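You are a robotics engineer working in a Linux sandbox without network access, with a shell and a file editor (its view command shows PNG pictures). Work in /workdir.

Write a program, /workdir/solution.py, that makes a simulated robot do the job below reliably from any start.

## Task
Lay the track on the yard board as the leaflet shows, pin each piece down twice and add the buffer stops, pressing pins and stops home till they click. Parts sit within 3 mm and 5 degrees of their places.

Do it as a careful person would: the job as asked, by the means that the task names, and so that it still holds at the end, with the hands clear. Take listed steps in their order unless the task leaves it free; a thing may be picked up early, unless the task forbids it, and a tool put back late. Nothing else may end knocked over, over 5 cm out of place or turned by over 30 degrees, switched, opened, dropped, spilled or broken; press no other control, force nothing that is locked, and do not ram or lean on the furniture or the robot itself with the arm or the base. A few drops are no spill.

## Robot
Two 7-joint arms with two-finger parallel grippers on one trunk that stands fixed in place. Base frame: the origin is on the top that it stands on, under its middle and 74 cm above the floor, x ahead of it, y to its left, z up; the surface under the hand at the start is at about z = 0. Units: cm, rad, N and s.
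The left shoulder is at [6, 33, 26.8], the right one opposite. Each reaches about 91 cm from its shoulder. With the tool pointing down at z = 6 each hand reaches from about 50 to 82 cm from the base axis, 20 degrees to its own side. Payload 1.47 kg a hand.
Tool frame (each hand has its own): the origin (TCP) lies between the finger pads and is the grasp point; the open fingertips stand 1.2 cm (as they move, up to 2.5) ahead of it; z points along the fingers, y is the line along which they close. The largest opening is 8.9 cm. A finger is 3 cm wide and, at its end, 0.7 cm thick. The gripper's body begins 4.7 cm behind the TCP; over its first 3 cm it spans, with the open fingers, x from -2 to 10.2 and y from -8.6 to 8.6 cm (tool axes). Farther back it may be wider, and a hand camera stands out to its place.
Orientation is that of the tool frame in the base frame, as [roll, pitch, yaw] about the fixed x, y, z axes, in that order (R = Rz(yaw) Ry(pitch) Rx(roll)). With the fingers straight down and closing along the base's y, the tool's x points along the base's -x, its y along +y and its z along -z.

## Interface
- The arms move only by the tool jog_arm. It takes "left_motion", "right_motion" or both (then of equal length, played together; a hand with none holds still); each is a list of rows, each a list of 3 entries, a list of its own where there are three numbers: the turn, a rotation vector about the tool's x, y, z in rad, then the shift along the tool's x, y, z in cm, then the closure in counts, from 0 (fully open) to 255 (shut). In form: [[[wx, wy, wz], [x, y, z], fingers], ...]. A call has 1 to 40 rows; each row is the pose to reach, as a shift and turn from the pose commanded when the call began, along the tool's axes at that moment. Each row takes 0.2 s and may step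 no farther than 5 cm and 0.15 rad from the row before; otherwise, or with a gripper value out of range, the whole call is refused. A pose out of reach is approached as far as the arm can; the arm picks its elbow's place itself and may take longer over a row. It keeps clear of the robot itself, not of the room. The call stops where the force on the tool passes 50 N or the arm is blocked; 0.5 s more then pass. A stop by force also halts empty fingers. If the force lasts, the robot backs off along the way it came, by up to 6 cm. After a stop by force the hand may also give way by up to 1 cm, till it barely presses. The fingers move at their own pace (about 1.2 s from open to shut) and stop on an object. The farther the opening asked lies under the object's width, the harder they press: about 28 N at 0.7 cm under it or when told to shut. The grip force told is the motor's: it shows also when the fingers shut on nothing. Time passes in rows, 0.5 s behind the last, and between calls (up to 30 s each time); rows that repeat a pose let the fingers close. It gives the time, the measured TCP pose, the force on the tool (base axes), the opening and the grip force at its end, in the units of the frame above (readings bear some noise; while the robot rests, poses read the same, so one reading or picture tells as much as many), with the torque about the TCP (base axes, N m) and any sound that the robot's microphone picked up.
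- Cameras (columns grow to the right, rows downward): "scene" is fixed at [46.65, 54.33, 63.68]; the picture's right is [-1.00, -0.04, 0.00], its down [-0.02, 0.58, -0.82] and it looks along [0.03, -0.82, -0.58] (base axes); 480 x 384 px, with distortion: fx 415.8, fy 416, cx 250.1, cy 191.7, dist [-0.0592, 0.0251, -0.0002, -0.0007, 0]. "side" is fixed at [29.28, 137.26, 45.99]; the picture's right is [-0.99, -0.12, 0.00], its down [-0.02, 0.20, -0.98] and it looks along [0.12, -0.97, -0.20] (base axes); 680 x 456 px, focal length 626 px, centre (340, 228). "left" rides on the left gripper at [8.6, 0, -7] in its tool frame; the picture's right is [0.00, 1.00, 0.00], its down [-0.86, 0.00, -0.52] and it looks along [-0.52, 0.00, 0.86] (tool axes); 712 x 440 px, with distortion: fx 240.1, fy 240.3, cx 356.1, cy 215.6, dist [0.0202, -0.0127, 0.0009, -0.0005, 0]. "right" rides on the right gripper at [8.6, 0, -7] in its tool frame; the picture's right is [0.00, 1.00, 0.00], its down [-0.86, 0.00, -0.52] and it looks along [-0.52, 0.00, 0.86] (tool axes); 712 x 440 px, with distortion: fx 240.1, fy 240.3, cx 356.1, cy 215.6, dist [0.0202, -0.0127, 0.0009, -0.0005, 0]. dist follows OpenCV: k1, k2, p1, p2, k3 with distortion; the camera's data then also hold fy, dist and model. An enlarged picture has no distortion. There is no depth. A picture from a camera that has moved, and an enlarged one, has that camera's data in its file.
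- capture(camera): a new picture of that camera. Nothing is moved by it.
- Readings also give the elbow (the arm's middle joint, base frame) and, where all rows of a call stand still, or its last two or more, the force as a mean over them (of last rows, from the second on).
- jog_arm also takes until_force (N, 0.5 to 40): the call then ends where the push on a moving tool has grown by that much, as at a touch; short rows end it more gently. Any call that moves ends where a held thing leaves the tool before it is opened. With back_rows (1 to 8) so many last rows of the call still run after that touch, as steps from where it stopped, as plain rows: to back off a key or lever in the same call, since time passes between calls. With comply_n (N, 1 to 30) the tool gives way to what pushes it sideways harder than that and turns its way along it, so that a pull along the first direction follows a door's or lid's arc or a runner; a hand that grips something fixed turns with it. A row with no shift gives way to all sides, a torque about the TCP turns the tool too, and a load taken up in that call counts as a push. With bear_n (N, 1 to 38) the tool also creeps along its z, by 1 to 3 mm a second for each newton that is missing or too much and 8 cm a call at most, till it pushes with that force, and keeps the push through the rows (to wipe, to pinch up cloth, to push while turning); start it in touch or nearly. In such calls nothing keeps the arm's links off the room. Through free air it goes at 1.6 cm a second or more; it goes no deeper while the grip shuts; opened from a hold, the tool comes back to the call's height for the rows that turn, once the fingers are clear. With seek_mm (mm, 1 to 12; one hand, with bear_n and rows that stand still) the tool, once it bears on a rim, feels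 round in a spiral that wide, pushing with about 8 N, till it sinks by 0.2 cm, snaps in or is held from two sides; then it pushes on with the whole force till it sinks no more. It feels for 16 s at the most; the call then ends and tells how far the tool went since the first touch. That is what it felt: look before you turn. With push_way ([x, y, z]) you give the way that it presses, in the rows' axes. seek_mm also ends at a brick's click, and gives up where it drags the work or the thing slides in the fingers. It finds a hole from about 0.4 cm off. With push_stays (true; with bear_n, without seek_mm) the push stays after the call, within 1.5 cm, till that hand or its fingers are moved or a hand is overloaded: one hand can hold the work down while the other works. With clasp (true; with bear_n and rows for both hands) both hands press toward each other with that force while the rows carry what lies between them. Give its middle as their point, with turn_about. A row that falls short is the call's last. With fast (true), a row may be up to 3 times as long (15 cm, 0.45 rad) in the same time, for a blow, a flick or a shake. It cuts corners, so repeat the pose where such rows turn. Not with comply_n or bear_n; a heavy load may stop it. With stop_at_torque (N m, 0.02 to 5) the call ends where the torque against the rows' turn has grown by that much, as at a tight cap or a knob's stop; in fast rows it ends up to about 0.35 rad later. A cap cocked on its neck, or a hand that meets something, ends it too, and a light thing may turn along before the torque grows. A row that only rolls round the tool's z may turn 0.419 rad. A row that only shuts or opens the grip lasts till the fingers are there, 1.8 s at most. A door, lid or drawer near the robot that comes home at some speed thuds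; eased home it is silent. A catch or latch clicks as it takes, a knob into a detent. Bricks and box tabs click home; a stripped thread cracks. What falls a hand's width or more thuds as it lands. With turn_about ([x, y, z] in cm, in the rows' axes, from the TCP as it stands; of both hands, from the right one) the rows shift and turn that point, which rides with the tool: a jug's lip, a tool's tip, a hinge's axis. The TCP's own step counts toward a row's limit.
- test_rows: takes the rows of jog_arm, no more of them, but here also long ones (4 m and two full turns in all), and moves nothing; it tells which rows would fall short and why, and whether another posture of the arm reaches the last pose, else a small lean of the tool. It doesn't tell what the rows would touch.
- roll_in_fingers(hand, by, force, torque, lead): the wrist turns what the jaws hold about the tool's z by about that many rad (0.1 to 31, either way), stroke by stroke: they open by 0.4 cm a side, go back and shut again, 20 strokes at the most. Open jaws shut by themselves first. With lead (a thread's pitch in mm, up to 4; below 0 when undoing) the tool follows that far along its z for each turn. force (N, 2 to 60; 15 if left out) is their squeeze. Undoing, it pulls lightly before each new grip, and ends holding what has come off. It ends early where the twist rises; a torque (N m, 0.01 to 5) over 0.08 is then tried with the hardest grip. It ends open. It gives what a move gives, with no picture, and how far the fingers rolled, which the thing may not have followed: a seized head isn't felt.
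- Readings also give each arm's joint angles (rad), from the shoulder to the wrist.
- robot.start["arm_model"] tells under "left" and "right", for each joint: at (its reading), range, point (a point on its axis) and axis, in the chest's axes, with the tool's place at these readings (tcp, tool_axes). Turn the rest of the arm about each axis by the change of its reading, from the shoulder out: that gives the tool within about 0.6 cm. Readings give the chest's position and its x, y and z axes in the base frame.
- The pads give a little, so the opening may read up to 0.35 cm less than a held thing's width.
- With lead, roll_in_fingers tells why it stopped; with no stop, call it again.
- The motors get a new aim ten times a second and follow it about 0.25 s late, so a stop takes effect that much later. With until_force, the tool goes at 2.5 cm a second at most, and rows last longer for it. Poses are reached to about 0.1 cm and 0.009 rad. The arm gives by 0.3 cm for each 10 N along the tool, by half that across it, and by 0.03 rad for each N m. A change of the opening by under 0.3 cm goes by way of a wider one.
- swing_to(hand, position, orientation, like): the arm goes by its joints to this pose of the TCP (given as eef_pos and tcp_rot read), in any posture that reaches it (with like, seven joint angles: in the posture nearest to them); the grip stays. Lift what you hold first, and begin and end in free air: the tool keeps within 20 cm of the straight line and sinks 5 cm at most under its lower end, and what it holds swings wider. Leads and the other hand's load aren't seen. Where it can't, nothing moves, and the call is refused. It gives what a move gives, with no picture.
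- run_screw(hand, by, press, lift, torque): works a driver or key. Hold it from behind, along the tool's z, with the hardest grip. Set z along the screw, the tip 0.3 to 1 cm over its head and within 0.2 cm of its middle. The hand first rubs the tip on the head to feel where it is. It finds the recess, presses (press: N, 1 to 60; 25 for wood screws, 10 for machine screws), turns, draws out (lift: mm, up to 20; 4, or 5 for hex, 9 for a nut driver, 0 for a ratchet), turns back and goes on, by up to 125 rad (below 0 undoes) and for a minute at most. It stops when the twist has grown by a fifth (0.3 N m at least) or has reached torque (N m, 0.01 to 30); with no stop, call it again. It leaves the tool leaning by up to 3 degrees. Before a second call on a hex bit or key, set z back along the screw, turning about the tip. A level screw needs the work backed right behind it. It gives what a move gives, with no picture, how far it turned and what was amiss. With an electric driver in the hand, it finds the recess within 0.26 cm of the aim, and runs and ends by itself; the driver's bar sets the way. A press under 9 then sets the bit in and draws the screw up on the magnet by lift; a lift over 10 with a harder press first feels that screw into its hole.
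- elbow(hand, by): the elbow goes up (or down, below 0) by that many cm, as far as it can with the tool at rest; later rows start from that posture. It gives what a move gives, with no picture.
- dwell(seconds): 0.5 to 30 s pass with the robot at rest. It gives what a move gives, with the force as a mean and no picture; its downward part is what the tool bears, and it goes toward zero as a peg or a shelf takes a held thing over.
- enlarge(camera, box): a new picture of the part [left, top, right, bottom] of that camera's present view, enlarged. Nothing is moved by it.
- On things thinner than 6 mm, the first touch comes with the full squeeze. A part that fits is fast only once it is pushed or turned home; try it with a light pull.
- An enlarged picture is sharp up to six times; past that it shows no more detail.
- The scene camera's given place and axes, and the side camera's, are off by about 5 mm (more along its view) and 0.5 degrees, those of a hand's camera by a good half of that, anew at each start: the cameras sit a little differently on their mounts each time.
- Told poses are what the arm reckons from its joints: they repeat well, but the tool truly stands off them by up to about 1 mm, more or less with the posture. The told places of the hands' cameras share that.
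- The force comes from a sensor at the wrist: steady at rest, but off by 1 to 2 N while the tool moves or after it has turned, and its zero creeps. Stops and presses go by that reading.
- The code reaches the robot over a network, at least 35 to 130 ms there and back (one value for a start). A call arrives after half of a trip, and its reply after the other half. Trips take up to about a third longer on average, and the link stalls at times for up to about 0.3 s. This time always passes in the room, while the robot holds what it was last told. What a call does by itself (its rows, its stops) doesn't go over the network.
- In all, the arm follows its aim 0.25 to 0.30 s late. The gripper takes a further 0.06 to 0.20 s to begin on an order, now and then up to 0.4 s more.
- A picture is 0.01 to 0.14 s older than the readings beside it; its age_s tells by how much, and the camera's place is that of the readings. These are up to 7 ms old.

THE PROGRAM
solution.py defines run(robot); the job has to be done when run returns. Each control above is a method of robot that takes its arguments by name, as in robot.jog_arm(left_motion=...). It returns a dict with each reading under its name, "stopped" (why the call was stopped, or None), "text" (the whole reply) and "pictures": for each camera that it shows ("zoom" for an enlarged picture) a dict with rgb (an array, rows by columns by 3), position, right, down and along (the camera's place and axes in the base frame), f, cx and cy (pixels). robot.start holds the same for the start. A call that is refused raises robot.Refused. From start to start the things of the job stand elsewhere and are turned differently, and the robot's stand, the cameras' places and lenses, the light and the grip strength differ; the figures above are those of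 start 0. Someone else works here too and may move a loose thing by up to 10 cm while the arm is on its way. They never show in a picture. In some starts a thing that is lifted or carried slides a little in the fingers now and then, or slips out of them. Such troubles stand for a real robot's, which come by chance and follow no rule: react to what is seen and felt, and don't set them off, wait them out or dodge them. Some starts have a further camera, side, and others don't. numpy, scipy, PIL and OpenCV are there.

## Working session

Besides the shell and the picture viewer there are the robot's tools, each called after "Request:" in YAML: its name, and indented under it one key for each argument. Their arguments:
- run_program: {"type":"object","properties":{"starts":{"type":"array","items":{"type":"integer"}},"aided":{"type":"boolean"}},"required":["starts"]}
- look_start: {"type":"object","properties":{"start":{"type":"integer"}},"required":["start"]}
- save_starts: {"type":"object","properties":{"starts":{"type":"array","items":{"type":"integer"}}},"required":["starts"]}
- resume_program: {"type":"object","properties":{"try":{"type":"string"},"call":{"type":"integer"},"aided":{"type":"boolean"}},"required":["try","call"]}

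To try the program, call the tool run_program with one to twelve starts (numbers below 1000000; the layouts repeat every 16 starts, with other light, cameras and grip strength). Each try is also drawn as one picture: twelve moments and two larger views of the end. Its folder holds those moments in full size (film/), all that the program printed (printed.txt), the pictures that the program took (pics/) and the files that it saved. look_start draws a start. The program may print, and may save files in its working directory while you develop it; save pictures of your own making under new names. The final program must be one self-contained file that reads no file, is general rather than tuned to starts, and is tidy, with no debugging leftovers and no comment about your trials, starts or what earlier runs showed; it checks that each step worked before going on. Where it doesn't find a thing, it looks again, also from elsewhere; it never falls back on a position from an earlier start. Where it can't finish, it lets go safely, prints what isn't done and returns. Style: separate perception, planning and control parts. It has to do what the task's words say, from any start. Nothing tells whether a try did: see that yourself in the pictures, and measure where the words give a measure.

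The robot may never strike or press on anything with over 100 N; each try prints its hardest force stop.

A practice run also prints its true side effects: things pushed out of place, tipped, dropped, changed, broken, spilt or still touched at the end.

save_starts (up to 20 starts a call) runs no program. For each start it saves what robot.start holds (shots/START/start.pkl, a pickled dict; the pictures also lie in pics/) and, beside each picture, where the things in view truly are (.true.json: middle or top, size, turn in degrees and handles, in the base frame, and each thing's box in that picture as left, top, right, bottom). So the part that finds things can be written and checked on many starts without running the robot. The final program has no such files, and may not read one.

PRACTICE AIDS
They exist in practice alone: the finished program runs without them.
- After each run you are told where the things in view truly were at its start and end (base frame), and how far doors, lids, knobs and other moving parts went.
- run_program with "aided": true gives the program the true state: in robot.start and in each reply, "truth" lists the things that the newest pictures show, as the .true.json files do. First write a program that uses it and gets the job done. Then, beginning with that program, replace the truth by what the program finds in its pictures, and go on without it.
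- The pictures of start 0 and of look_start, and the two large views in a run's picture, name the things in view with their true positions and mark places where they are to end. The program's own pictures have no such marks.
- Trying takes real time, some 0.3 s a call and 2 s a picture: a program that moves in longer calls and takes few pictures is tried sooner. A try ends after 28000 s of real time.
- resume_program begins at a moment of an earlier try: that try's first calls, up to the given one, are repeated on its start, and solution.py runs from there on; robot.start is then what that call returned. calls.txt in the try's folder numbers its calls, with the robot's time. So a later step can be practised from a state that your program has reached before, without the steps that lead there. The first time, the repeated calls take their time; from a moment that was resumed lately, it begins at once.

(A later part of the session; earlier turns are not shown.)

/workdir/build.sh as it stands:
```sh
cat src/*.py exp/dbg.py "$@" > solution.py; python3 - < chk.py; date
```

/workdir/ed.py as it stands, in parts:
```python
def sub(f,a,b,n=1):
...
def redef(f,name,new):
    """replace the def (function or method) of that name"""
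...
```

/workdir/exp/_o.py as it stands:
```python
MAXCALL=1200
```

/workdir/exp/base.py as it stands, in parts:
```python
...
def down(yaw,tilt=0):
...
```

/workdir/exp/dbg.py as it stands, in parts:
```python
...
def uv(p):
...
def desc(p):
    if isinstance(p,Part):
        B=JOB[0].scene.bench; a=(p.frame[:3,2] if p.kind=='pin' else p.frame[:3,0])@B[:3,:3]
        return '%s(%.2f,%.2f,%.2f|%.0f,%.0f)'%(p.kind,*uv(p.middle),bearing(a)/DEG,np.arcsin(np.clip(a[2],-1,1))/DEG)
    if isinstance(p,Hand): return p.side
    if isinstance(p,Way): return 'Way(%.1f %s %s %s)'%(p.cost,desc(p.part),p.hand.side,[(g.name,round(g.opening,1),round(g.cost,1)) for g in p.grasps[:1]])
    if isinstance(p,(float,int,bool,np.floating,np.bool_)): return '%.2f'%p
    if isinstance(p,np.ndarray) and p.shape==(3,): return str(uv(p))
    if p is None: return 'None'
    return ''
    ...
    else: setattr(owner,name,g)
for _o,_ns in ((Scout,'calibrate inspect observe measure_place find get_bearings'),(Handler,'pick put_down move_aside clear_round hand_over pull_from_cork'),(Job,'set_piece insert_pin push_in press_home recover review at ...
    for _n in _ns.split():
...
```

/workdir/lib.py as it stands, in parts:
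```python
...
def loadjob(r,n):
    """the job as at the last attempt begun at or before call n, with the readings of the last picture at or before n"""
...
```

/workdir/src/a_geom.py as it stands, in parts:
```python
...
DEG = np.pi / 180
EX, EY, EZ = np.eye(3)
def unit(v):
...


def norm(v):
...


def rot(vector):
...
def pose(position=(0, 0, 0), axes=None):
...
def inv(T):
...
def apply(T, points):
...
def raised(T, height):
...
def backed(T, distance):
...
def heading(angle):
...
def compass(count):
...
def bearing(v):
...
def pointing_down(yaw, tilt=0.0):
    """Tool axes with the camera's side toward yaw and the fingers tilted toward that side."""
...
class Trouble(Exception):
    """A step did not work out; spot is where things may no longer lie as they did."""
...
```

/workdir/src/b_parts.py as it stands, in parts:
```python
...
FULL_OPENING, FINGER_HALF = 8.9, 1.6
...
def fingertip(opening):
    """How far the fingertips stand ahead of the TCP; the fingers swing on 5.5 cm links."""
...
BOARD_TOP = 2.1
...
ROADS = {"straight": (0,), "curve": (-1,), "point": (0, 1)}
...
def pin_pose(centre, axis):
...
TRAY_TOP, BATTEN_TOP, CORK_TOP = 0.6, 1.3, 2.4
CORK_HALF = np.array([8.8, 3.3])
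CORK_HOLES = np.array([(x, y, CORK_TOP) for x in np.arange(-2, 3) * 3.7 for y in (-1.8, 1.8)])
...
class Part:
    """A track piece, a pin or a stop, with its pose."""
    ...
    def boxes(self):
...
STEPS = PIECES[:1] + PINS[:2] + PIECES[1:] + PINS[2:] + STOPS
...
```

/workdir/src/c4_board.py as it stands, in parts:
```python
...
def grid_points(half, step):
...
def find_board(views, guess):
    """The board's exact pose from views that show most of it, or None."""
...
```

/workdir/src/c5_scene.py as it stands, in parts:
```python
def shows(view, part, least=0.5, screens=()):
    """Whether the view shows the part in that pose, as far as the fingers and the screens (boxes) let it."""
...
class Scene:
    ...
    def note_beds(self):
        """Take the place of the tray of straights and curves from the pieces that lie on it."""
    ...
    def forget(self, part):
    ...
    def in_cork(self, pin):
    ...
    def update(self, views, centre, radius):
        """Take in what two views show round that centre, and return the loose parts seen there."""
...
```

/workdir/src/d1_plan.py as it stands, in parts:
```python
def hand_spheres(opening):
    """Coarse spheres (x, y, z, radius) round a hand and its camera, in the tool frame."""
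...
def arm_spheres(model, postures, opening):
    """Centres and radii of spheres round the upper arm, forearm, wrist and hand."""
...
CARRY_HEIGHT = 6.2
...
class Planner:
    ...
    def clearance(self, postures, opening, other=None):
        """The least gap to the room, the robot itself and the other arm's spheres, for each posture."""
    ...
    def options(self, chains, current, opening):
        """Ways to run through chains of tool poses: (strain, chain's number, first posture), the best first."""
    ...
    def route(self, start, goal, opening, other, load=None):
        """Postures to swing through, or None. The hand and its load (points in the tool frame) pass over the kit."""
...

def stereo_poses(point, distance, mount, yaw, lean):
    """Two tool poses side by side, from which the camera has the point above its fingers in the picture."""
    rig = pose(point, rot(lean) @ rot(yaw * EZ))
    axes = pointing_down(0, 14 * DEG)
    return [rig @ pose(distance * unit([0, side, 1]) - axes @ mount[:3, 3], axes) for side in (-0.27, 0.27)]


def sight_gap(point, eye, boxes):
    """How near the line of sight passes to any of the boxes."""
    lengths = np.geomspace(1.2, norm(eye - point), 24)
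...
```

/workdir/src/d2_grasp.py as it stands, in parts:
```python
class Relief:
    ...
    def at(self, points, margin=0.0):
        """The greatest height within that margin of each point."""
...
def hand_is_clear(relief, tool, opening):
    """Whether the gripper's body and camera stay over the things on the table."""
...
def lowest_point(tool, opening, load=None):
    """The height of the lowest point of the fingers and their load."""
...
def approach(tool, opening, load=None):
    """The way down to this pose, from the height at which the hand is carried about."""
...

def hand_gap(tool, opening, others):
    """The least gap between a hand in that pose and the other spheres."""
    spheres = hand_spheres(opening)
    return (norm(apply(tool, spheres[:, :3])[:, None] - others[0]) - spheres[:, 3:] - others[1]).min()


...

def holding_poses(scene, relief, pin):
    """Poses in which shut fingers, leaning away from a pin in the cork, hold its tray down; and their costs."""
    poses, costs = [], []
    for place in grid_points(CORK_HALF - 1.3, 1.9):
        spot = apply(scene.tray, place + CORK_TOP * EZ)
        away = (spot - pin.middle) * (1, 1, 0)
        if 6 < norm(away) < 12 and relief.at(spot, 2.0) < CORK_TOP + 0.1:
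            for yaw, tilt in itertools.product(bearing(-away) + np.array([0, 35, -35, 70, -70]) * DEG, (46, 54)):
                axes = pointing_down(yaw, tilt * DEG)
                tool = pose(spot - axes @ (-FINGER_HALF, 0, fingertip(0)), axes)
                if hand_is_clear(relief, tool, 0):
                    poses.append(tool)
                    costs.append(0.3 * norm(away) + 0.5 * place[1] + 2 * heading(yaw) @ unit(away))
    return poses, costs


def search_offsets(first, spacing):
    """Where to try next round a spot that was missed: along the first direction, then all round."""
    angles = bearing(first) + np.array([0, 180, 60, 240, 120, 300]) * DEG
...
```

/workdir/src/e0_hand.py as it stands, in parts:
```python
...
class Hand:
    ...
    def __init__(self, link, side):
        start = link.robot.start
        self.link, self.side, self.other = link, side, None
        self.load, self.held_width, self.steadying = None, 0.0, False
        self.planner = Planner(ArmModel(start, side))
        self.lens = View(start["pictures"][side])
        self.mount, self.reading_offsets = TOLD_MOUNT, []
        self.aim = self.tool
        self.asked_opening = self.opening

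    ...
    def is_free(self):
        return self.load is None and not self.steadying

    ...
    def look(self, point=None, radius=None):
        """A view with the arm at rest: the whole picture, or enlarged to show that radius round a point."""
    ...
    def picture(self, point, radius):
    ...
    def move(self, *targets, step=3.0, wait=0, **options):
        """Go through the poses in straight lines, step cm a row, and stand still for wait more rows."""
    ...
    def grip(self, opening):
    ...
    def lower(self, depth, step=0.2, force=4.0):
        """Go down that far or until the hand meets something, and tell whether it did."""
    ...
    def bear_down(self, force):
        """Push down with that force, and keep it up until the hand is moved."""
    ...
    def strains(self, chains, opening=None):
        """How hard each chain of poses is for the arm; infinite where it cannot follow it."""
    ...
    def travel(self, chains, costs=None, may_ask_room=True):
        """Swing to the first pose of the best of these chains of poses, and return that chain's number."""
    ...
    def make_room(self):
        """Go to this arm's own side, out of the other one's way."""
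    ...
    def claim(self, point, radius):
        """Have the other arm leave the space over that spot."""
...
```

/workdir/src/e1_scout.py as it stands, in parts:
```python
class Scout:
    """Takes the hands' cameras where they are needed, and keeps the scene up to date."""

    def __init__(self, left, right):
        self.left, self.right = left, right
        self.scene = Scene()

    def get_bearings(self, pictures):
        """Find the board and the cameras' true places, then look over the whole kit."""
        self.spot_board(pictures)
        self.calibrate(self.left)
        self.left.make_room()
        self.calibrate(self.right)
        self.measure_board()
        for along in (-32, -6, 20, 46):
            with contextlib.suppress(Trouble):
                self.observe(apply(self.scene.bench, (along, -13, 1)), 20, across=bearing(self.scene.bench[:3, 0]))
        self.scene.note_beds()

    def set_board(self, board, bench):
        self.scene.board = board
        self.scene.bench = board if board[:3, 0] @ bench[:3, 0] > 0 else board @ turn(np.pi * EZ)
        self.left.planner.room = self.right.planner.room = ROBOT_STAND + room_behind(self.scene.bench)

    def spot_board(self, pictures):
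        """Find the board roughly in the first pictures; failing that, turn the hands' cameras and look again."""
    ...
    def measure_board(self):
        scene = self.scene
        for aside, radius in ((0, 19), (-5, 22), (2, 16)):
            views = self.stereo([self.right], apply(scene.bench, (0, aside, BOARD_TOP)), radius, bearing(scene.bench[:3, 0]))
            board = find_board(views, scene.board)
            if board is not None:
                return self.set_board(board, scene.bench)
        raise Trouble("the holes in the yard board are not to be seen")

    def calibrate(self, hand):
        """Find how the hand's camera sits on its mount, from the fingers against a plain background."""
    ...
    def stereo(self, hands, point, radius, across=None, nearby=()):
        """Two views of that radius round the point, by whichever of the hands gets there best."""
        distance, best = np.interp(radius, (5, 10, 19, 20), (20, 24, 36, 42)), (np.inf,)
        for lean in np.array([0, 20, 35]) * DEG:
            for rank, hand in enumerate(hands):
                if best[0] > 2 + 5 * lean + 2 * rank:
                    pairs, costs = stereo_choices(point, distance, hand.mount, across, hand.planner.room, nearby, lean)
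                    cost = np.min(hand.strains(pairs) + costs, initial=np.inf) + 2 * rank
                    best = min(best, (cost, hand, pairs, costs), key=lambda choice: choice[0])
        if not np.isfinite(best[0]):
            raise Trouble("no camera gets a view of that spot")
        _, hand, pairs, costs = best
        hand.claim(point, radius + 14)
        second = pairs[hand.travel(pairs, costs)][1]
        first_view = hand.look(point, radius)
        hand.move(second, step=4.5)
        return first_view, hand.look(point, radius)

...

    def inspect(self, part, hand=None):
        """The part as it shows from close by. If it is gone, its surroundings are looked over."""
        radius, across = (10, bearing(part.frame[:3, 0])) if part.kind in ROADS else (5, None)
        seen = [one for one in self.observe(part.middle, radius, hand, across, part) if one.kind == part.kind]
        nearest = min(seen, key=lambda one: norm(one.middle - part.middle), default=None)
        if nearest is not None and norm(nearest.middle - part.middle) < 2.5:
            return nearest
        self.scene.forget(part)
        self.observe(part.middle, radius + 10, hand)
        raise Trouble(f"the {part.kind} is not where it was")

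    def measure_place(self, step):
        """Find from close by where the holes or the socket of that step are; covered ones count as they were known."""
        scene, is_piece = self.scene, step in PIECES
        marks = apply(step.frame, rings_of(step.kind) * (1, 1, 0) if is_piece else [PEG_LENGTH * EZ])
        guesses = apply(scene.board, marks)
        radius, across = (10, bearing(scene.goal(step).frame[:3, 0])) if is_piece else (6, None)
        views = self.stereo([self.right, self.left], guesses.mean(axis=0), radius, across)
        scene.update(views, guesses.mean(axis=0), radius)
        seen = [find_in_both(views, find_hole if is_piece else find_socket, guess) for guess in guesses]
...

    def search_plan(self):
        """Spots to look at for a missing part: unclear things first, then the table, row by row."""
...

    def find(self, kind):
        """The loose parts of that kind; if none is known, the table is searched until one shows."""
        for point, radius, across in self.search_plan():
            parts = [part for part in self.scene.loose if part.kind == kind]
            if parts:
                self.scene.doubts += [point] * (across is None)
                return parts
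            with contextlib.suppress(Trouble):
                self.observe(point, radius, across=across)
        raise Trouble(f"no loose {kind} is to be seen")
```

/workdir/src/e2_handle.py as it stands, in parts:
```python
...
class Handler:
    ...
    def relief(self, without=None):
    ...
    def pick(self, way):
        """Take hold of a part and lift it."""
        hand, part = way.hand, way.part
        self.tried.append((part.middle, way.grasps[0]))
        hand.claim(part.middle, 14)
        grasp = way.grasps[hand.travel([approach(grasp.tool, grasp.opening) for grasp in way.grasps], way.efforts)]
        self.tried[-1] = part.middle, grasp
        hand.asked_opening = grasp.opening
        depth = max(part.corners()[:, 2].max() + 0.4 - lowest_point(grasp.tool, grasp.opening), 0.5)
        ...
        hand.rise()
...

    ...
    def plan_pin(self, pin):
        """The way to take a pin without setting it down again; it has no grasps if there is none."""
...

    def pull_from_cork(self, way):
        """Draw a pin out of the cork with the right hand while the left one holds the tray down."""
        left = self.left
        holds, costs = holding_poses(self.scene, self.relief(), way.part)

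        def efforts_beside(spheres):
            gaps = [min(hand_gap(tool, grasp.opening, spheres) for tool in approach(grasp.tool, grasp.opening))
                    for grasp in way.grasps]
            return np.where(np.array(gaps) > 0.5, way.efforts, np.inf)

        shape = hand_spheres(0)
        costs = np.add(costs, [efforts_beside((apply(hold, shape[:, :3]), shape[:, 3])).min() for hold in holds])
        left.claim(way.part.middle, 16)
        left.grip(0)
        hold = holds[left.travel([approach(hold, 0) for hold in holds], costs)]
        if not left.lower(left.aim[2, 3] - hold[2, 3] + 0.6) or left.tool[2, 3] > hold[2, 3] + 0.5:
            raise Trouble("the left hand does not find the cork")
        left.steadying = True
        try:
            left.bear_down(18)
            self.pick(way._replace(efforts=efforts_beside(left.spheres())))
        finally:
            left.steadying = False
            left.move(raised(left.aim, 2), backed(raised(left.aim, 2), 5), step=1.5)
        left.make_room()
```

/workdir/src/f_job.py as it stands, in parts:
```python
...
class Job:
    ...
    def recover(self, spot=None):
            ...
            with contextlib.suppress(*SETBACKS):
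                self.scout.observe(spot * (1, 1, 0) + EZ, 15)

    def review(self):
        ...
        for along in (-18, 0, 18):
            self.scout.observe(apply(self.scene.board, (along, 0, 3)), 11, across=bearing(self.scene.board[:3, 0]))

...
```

View /workdir/v/a.png

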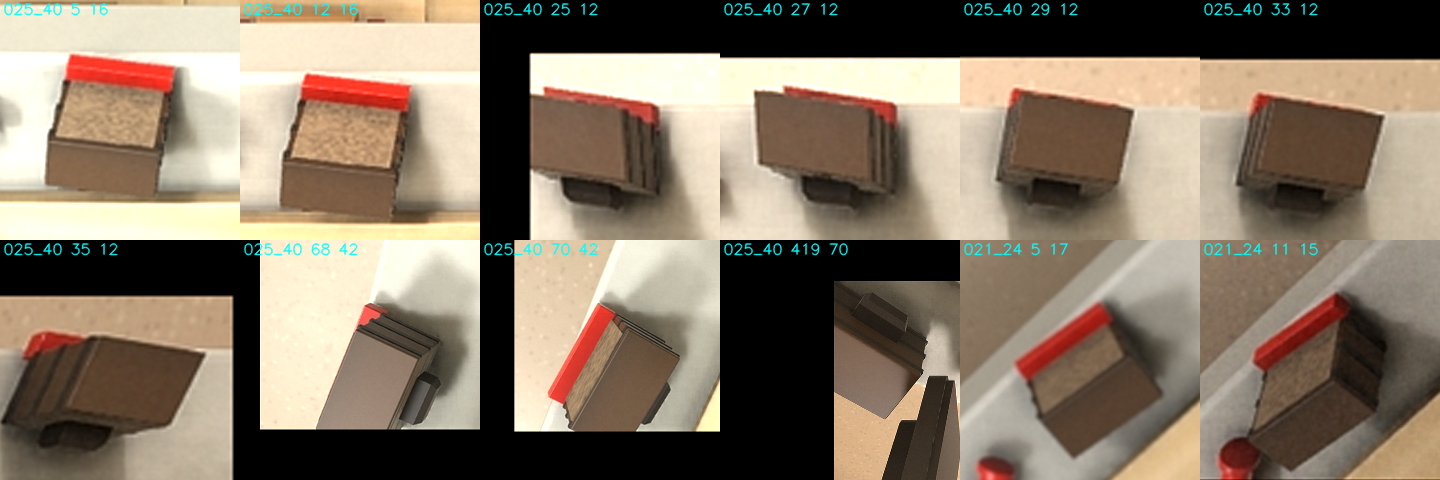

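```bash
cd /workdir && python3 - <<'E'
from ed import *
redef('d1','stereo_choices','''
def stereo_choices(sight, mount, room, nearby, lean):
    """Pairs of poses that give the sight, leaning off it by that angle, past the room and nearby things; and their costs."""
    distance, pairs, costs = np.interp(sight.radius, (5, 10, 19, 20), (20, 24, 36, 42)), [], []
    for way in compass(8 if lean else 1):
        slant = lean * heading(way) + 25 * DEG * np.cross(EZ, sight.side)
        for yaw in compass(8 if lean else 16):
            pair = stereo_poses(sight.point, distance, mount, (sight.across or 0) + np.pi / 2 + yaw, slant)
            eyes = [apply(tool, mount[:3, 3]) for tool in pair]
            if min(sight_gap(sight.point, eye, room) for eye in eyes) > 2:
                hidden = max(0, 1.3 - min(sight_gap(sight.point, eye, nearby) for eye in eyes))
                pairs.append(pair)
                costs.append(8 * hidden + 5 * lean + (0 if sight.across is None else 5 * abs(np.sin(yaw))))
    return pairs, costs
''')
sub('d1','''def stereo_poses(''','''# What a pair of views is to show: that radius round a point. The two eyes stand apart along the bearing
# "across" if one is given, and look from straight above or slantwise from a side (a level unit vector).
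Sight = collections.namedtuple("Sight", "point radius across side", defaults=(None, np.zeros(3)))


def stereo_poses(''')
redef('d1','stereo_poses','''
def stereo_poses(point, distance, mount, yaw, lean):
    """Two tool poses side by side, from which the camera has the point above its fingers in the picture."""
    rig, axes, poses = rot(lean) @ rot(yaw * EZ), pointing_down(0, 14 * DEG), []
    for way in unit([(0, -0.27, 1), (0, 0.27, 1)]) @ rig.T:
        tool = pose(point + distance * way - rig @ axes @ mount[:3, 3], rig @ axes)
        poses.append(pose(way / way[2] * max(0, CARRY_HEIGHT - 1.2 - lowest_point(tool, 3))) @ tool)
    return poses
''')
redef('e1','get_bearings','''
    def get_bearings(self, pictures):
        """Find the board and the cameras' true places, then look over the table until the whole kit has shown."""
        def all_there():
            return not collections.Counter(step.kind for step in STEPS) - collections.Counter(part.kind for part in scene.loose)

        scene = self.scene
        self.spot_board(pictures)
        self.calibrate(self.left)
        self.left.make_room()
        self.calibrate(self.right)
        self.measure_board()
        for along in (-32, -6, 20, 46):
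            with contextlib.suppress(Trouble):
                self.observe(Sight(apply(scene.bench, (along, -13, 1)), 20, bearing(scene.bench[:3, 0])))
        self.search(all_there, SEARCH_ROWS[:3])
        scene.note_beds()
''')
sub('e1','''class Scout:''','''# Rows along the table in which to search: the distance from the board's middle, the radius of each
# sight, and the side (along, aside) to look from.
SEARCH_ROWS = [(-23, 13, (0, -1)), (-12, 14, (0, 0)), (2, 13, (0, 0)), (-23, 13, (0, 1)), (-8, 13, (0, -1)),
               (-20, 13, (1, 0)), (-20, 13, (-1, 0)), (-5, 13, (1, 0)), (-5, 13, (-1, 0))]


class Scout:''')
sub('e1','''self.stereo([self.right], apply(scene.bench, (0, aside, BOARD_TOP)), radius, bearing(scene.bench[:3, 0]))
            board = find_board(views, scene.board)''','''Sight(apply(scene.bench, (0, aside, BOARD_TOP)), radius, bearing(scene.bench[:3, 0]))
            board = find_board(self.stereo([self.right], sight), scene.board)''')
sub('e1','views = Sight(','sight = Sight(')
redef('e1','stereo','''
    def stereo(self, hands, sight, nearby=()):
        """Two views that give the sight, by whichever of the hands gets there best."""
        best = (np.inf,)
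        for lean in np.array([0, 20, 35]) * DEG:
            for rank, hand in enumerate(hands):
                if best[0] > 2 + 5 * lean + 2 * rank:
                    pairs, costs = stereo_choices(sight, hand.mount, hand.planner.room, nearby, lean)
                    cost = np.min(hand.strains(pairs) + costs, initial=np.inf) + 2 * rank
                    best = min(best, (cost, hand, pairs, costs), key=lambda choice: choice[0])
        if not np.isfinite(best[0]):
            raise Trouble("no camera gets a view of that spot")
        _, hand, pairs, costs = best
        hand.claim(sight.point, sight.radius + 14)
        second = pairs[hand.travel(pairs, costs)][1]
        first_view = hand.look(sight.point, sight.radius)
        hand.move(second, step=4.5)
        return first_view, hand.look(sight.point, sight.radius)
''')
redef('e1','observe','''
    def observe(self, sight, hand=None, without=None):
        """Take in the sight, with that hand if it can, and return the loose parts that show."""
        hand = hand or self.right
        nearby = [box for box in self.scene.boxes(without) if 0 < box.distance(sight.point) < 5 and sight.radius < 8]
        views = self.stereo([one for one in (hand, hand.other) if one.is_free], sight, nearby)
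        return self.scene.update(views, sight.point, sight.radius)
''')
redef('e1','inspect','''
    def inspect(self, part, hand=None):
        """The part as it shows from close by. If it is gone, its surroundings are looked over."""
        if part.kind in ROADS:
            sight = Sight(part.middle, 10, bearing(part.frame[:3, 0]))
        elif part.kind == "stop" and part.frame[2, 2] < 0.7:
            sight = Sight(part.middle, 5, bearing(part.frame[:3, 1]), unit(part.frame[:3, 2] * (1, 1, 0)))
        else:
            sight = Sight(part.middle, 5)
        seen = [one for one in self.observe(sight, hand, part) if one.kind == part.kind]
        nearest = min(seen, key=lambda one: norm(one.middle - part.middle), default=None)
        if nearest is not None and norm(nearest.middle - part.middle) < 2.5:
            return nearest
        self.scene.forget(part)
        raise Trouble(f"the {part.kind} is not where it was", part.middle)
''')
sub('e1','''self.stereo([self.right, self.left], guesses.mean(axis=0), radius, across)''','''self.stereo([self.right, self.left], Sight(guesses.mean(axis=0), radius, across))''')
redef('e1','search_plan','''
    def search(self, is_found, rows):
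        """Look at unclear things and along these rows, until is_found() holds."""
        scene = self.scene
        for aside, radius, (x, y) in rows:
            across, side = bearing(scene.bench[:3, abs(x)]), scene.bench[:3, :3] @ (x, y, 0)
            sights = [Sight(point, 5, across, side) for point in scene.doubts[:4]]
            sights += [Sight(apply(scene.bench, (along, aside, 1)), radius, across, side) for along in (20, 38, 56, 2, -16, -34)]
            for sight in sights:
                if is_found():
                    return
                with contextlib.suppress(Trouble):
                    self.observe(sight)
''')
redef('e1','find','''
    def find(self, kind):
        """The loose parts of that kind; if none is known, the table is searched until one shows."""
        def known():
            return [part for part in self.scene.loose if part.kind == kind]

        self.search(known, SEARCH_ROWS)
        if not known():
            raise Trouble(f"no loose {kind} is to be seen")
        return known()
''')
sub('f_','self.scout.observe(spot * (1, 1, 0) + EZ, 15)','self.scout.observe(Sight(spot * (1, 1, 0) + EZ, 15, bearing(self.scene.bench[:3, 0])))')
sub('f_','self.scout.observe(apply(self.scene.board, (along, 0, 3)), 11, across=bearing(self.scene.board[:3, 0]))','self.scout.observe(Sight(apply(self.scene.board, (along, 0, 3)), 11, bearing(self.scene.board[:3, 0])))')
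redef('d2','holding_poses','''
def holding_poses(scene, relief, pin):
    """Poses in which shut fingers, leaning away from a pin in the cork, hold its tray down; and their costs."""
    on_cork = grid_points(CORK_HALF - 1.3, 1.9) + CORK_TOP * EZ
    on_tray = [(x, -7.6, TRAY_TOP) for x in (-10, -7.8, 0, 7.8)]
    poses, costs = [], []
    for place in np.vstack([on_cork, on_tray]):
        spot = apply(scene.tray, place)
        away = (spot - pin.middle) * (1, 1, 0)
        if 5.5 < norm(away) < 13 and relief.at(spot, 2.0) < spot[2] + 0.1:
            for yaw, tilt in itertools.product(bearing(-away) + np.array([0, 30, -30, 60, -60]) * DEG, (46, 54)):
                axes = pointing_down(yaw, tilt * DEG)
                tool = pose(spot - axes @ (-FINGER_HALF, 0, fingertip(0)), axes)
                if heading(yaw) @ EY < 0.2 and hand_is_clear(relief, tool, 0):
                    poses.append(tool)
                    costs.append(0.3 * norm(away) + 0.5 * abs(place[1] + 2))
    return poses, np.array(costs)
''')
redef('d2','hand_gap','''
def hands_fit(hold, grasp):
    """Whether one hand can come down to the grasp while the other, shut, stays in the holding pose."""
    still, moving = hand_spheres(0), hand_spheres(grasp.opening)
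    centres = np.array([apply(tool, moving[:, :3]) for tool in approach(grasp.tool, grasp.opening)])
    return (norm(centres[:, :, None] - apply(hold, still[:, :3])) - moving[:, 3:] - still[:, 3]).min() > 0.8
''')
redef('e2','pull_from_cork','''
    def pull_from_cork(self, way):
        """Draw a pin out of the cork with the right hand while the left one holds the tray down."""
        left, right = self.left, self.right
        holds, costs = holding_poses(self.scene, self.relief(), way.part)
        chains = [[backed(raised(hold, 2), 7), raised(hold, 2), hold] for hold in holds]
        clashes = np.array([[0 if hands_fit(hold, grasp) else np.inf for hold in holds] for grasp in way.grasps])
        left.make_room()
        left.grip(0)
        right.grip(way.grasps[0].opening)
        best = right.travel([approach(grasp.tool, grasp.opening) for grasp in way.grasps],
                            way.efforts + (clashes + costs + left.strains(chains)).min(axis=1))
        chain = chains[left.travel(chains, costs + clashes[best], may_ask_room=False)]
        left.steadying = True
        try:
            left.move(chain[1], step=1.5)
            if not left.lower(2.6) or left.tool[2, 3] > chain[2][2, 3] + 0.5:
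                raise Trouble("the left hand does not find the tray", way.part.middle)
            left.bear_down(18)
            self.grasp(right, way.part, way.grasps[best])
        finally:
            left.steadying = False
            left.move(chain[1], chain[0], step=1.5)
        left.make_room()
''')
sub('e2','''        """Take hold of a part and lift it."""
        hand, part = way.hand, way.part
        self.tried.append((part.middle, way.grasps[0]))
        hand.claim(part.middle, 14)
        grasp = way.grasps[hand.travel([approach(grasp.tool, grasp.opening) for grasp in way.grasps], way.efforts)]
        self.tried[-1] = part.middle, grasp
''','''        """Go to a part and take it by the best grasp that the arm finds a way to."""
        self.tried.append((way.part.middle, way.grasps[0]))
        way.hand.claim(way.part.middle, 14)
        best = way.hand.travel([approach(grasp.tool, grasp.opening) for grasp in way.grasps], way.efforts)
        self.tried.pop()
        self.grasp(way.hand, way.part, way.grasps[best])

    def grasp(self, hand, part, grasp):
        """From straight over the grasp, take hold of the part and lift it."""
        self.tried.append((part.middle, grasp))
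''')
sub('e2','''        left.steadying = True
''','')
sub('e2','''            left.steadying = False
''','')
sub('e0','''self.load, self.held_width, self.steadying = None, 0.0, False''','''self.load, self.held_width = None, 0.0''')
sub('e0','''self.load is None and not self.steadying''','''self.load is None''')
sub('exp/dbg.py',"    if isinstance(p,Hand)","    if isinstance(p,Sight): return '%s r%d'%(uv(p.point).round(1),p.radius)\n    if isinstance(p,Hand)")
E
sh build.sh exp/_o.py
python3 - <<E
from lib import *
J=loadjob('025_37',380); H=J.handler
for hole in CORK_HOLES:
    pin=Part('pin',pin_pose(apply(J.scene.tray,hole+.85*EZ),-EZ))
    J.scene.loose=[p for p in J.scene.loose if not J.scene.in_cork(p)]+[pin]
    t=time.time()
    way=H.plan_pin(pin); left,right=J.left,J.right
    holds,costs=holding_poses(J.scene,H.relief(),pin)
    chains = [[backed(raised(hold, 2), 7), raised(hold, 2), hold] for hold in holds]
    clashes = np.array([[0 if hands_fit(hold, grasp) else np.inf for hold in holds] for grasp in way.grasps])
    e=way.efforts+(clashes+costs+left.strains(chains)).min(axis=1); b=np.argmin(e)
    o=right.planner.options([approach(way.grasps[b].tool,2.6)],right.posture,2.6)[0]
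    C,R=arm_spheres(right.planner.model,o[2],2.6)
    park=left.planner.options([[pose(left.planner.model.shoulder*(1,1,0)+(32,2,20),pointing_down(y))] for y in compass(8)],left.posture,0)[0][2]
    c=costs+clashes[b]; opts=sorted([(o[0]+c[o[1]],o[1],o[2]) for o in left.planner.options(chains,park,0.01) if np.isfinite(c[o[1]])],key=lambda o:o[0])
    print(hole[:2],len(holds),'%.1f'%e[b],[(apply(inv(J.scene.tray)@holds[k],(-1.6,0,2.4))[:2].round(0).tolist(),round(float(left.planner.clearance(q,0,(C[0],R))[0]),1),left.planner.route(park,q,0,(C[0],R)) is not None) for _,k,q in opts[:2]],'%.1fs'%(time.time()-t))
E
```

```text
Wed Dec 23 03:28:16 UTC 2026
[-7.4 -1.8] 108 3.6 [([1.0, -2.0], 6.4, True), ([1.0, -2.0], 6.4, True)] 0.8s
[-7.4  1.8] 128 3.7 [([-1.0, -2.0], 5.8, True), ([-1.0, -2.0], 5.8, True)] 0.9s
[-3.7 -1.8] 98 3.7 [([5.0, -2.0], 5.4, True), ([5.0, -2.0], 5.4, True)] 0.7s
[-3.7  1.8] 108 3.9 [([3.0, -2.0], 6.4, True), ([3.0, -2.0], 6.4, True)] 0.8s
[ 0.  -1.8] 62 4.2 [([8.0, -2.0], 2.2, True), ([8.0, -2.0], 2.2, True)] 0.6s
[0.  1.8] 84 3.7 [([-8.0, -2.0], 5.0, True), ([-8.0, -2.0], 5.0, True)] 0.7s
[ 3.7 -1.8] 30 4.5 [([-5.0, -2.0], 3.9, True), ([-5.0, -2.0], 3.9, True)] 0.4s
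[3.7 1.8] 46 4.1 [([-5.0, -2.0], 4.8, True), ([-5.0, -2.0], 6.4, True)] 0.4s
[ 7.4 -1.8] 30 3.7 [([-1.0, -2.0], 4.9, True), ([-1.0, -2.0], 4.9, True)] 0.3s
[7.4 1.8] 50 3.4 [([1.0, -2.0], 5.8, True), ([1.0, -2.0], 5.8, True)] 0.5s
```

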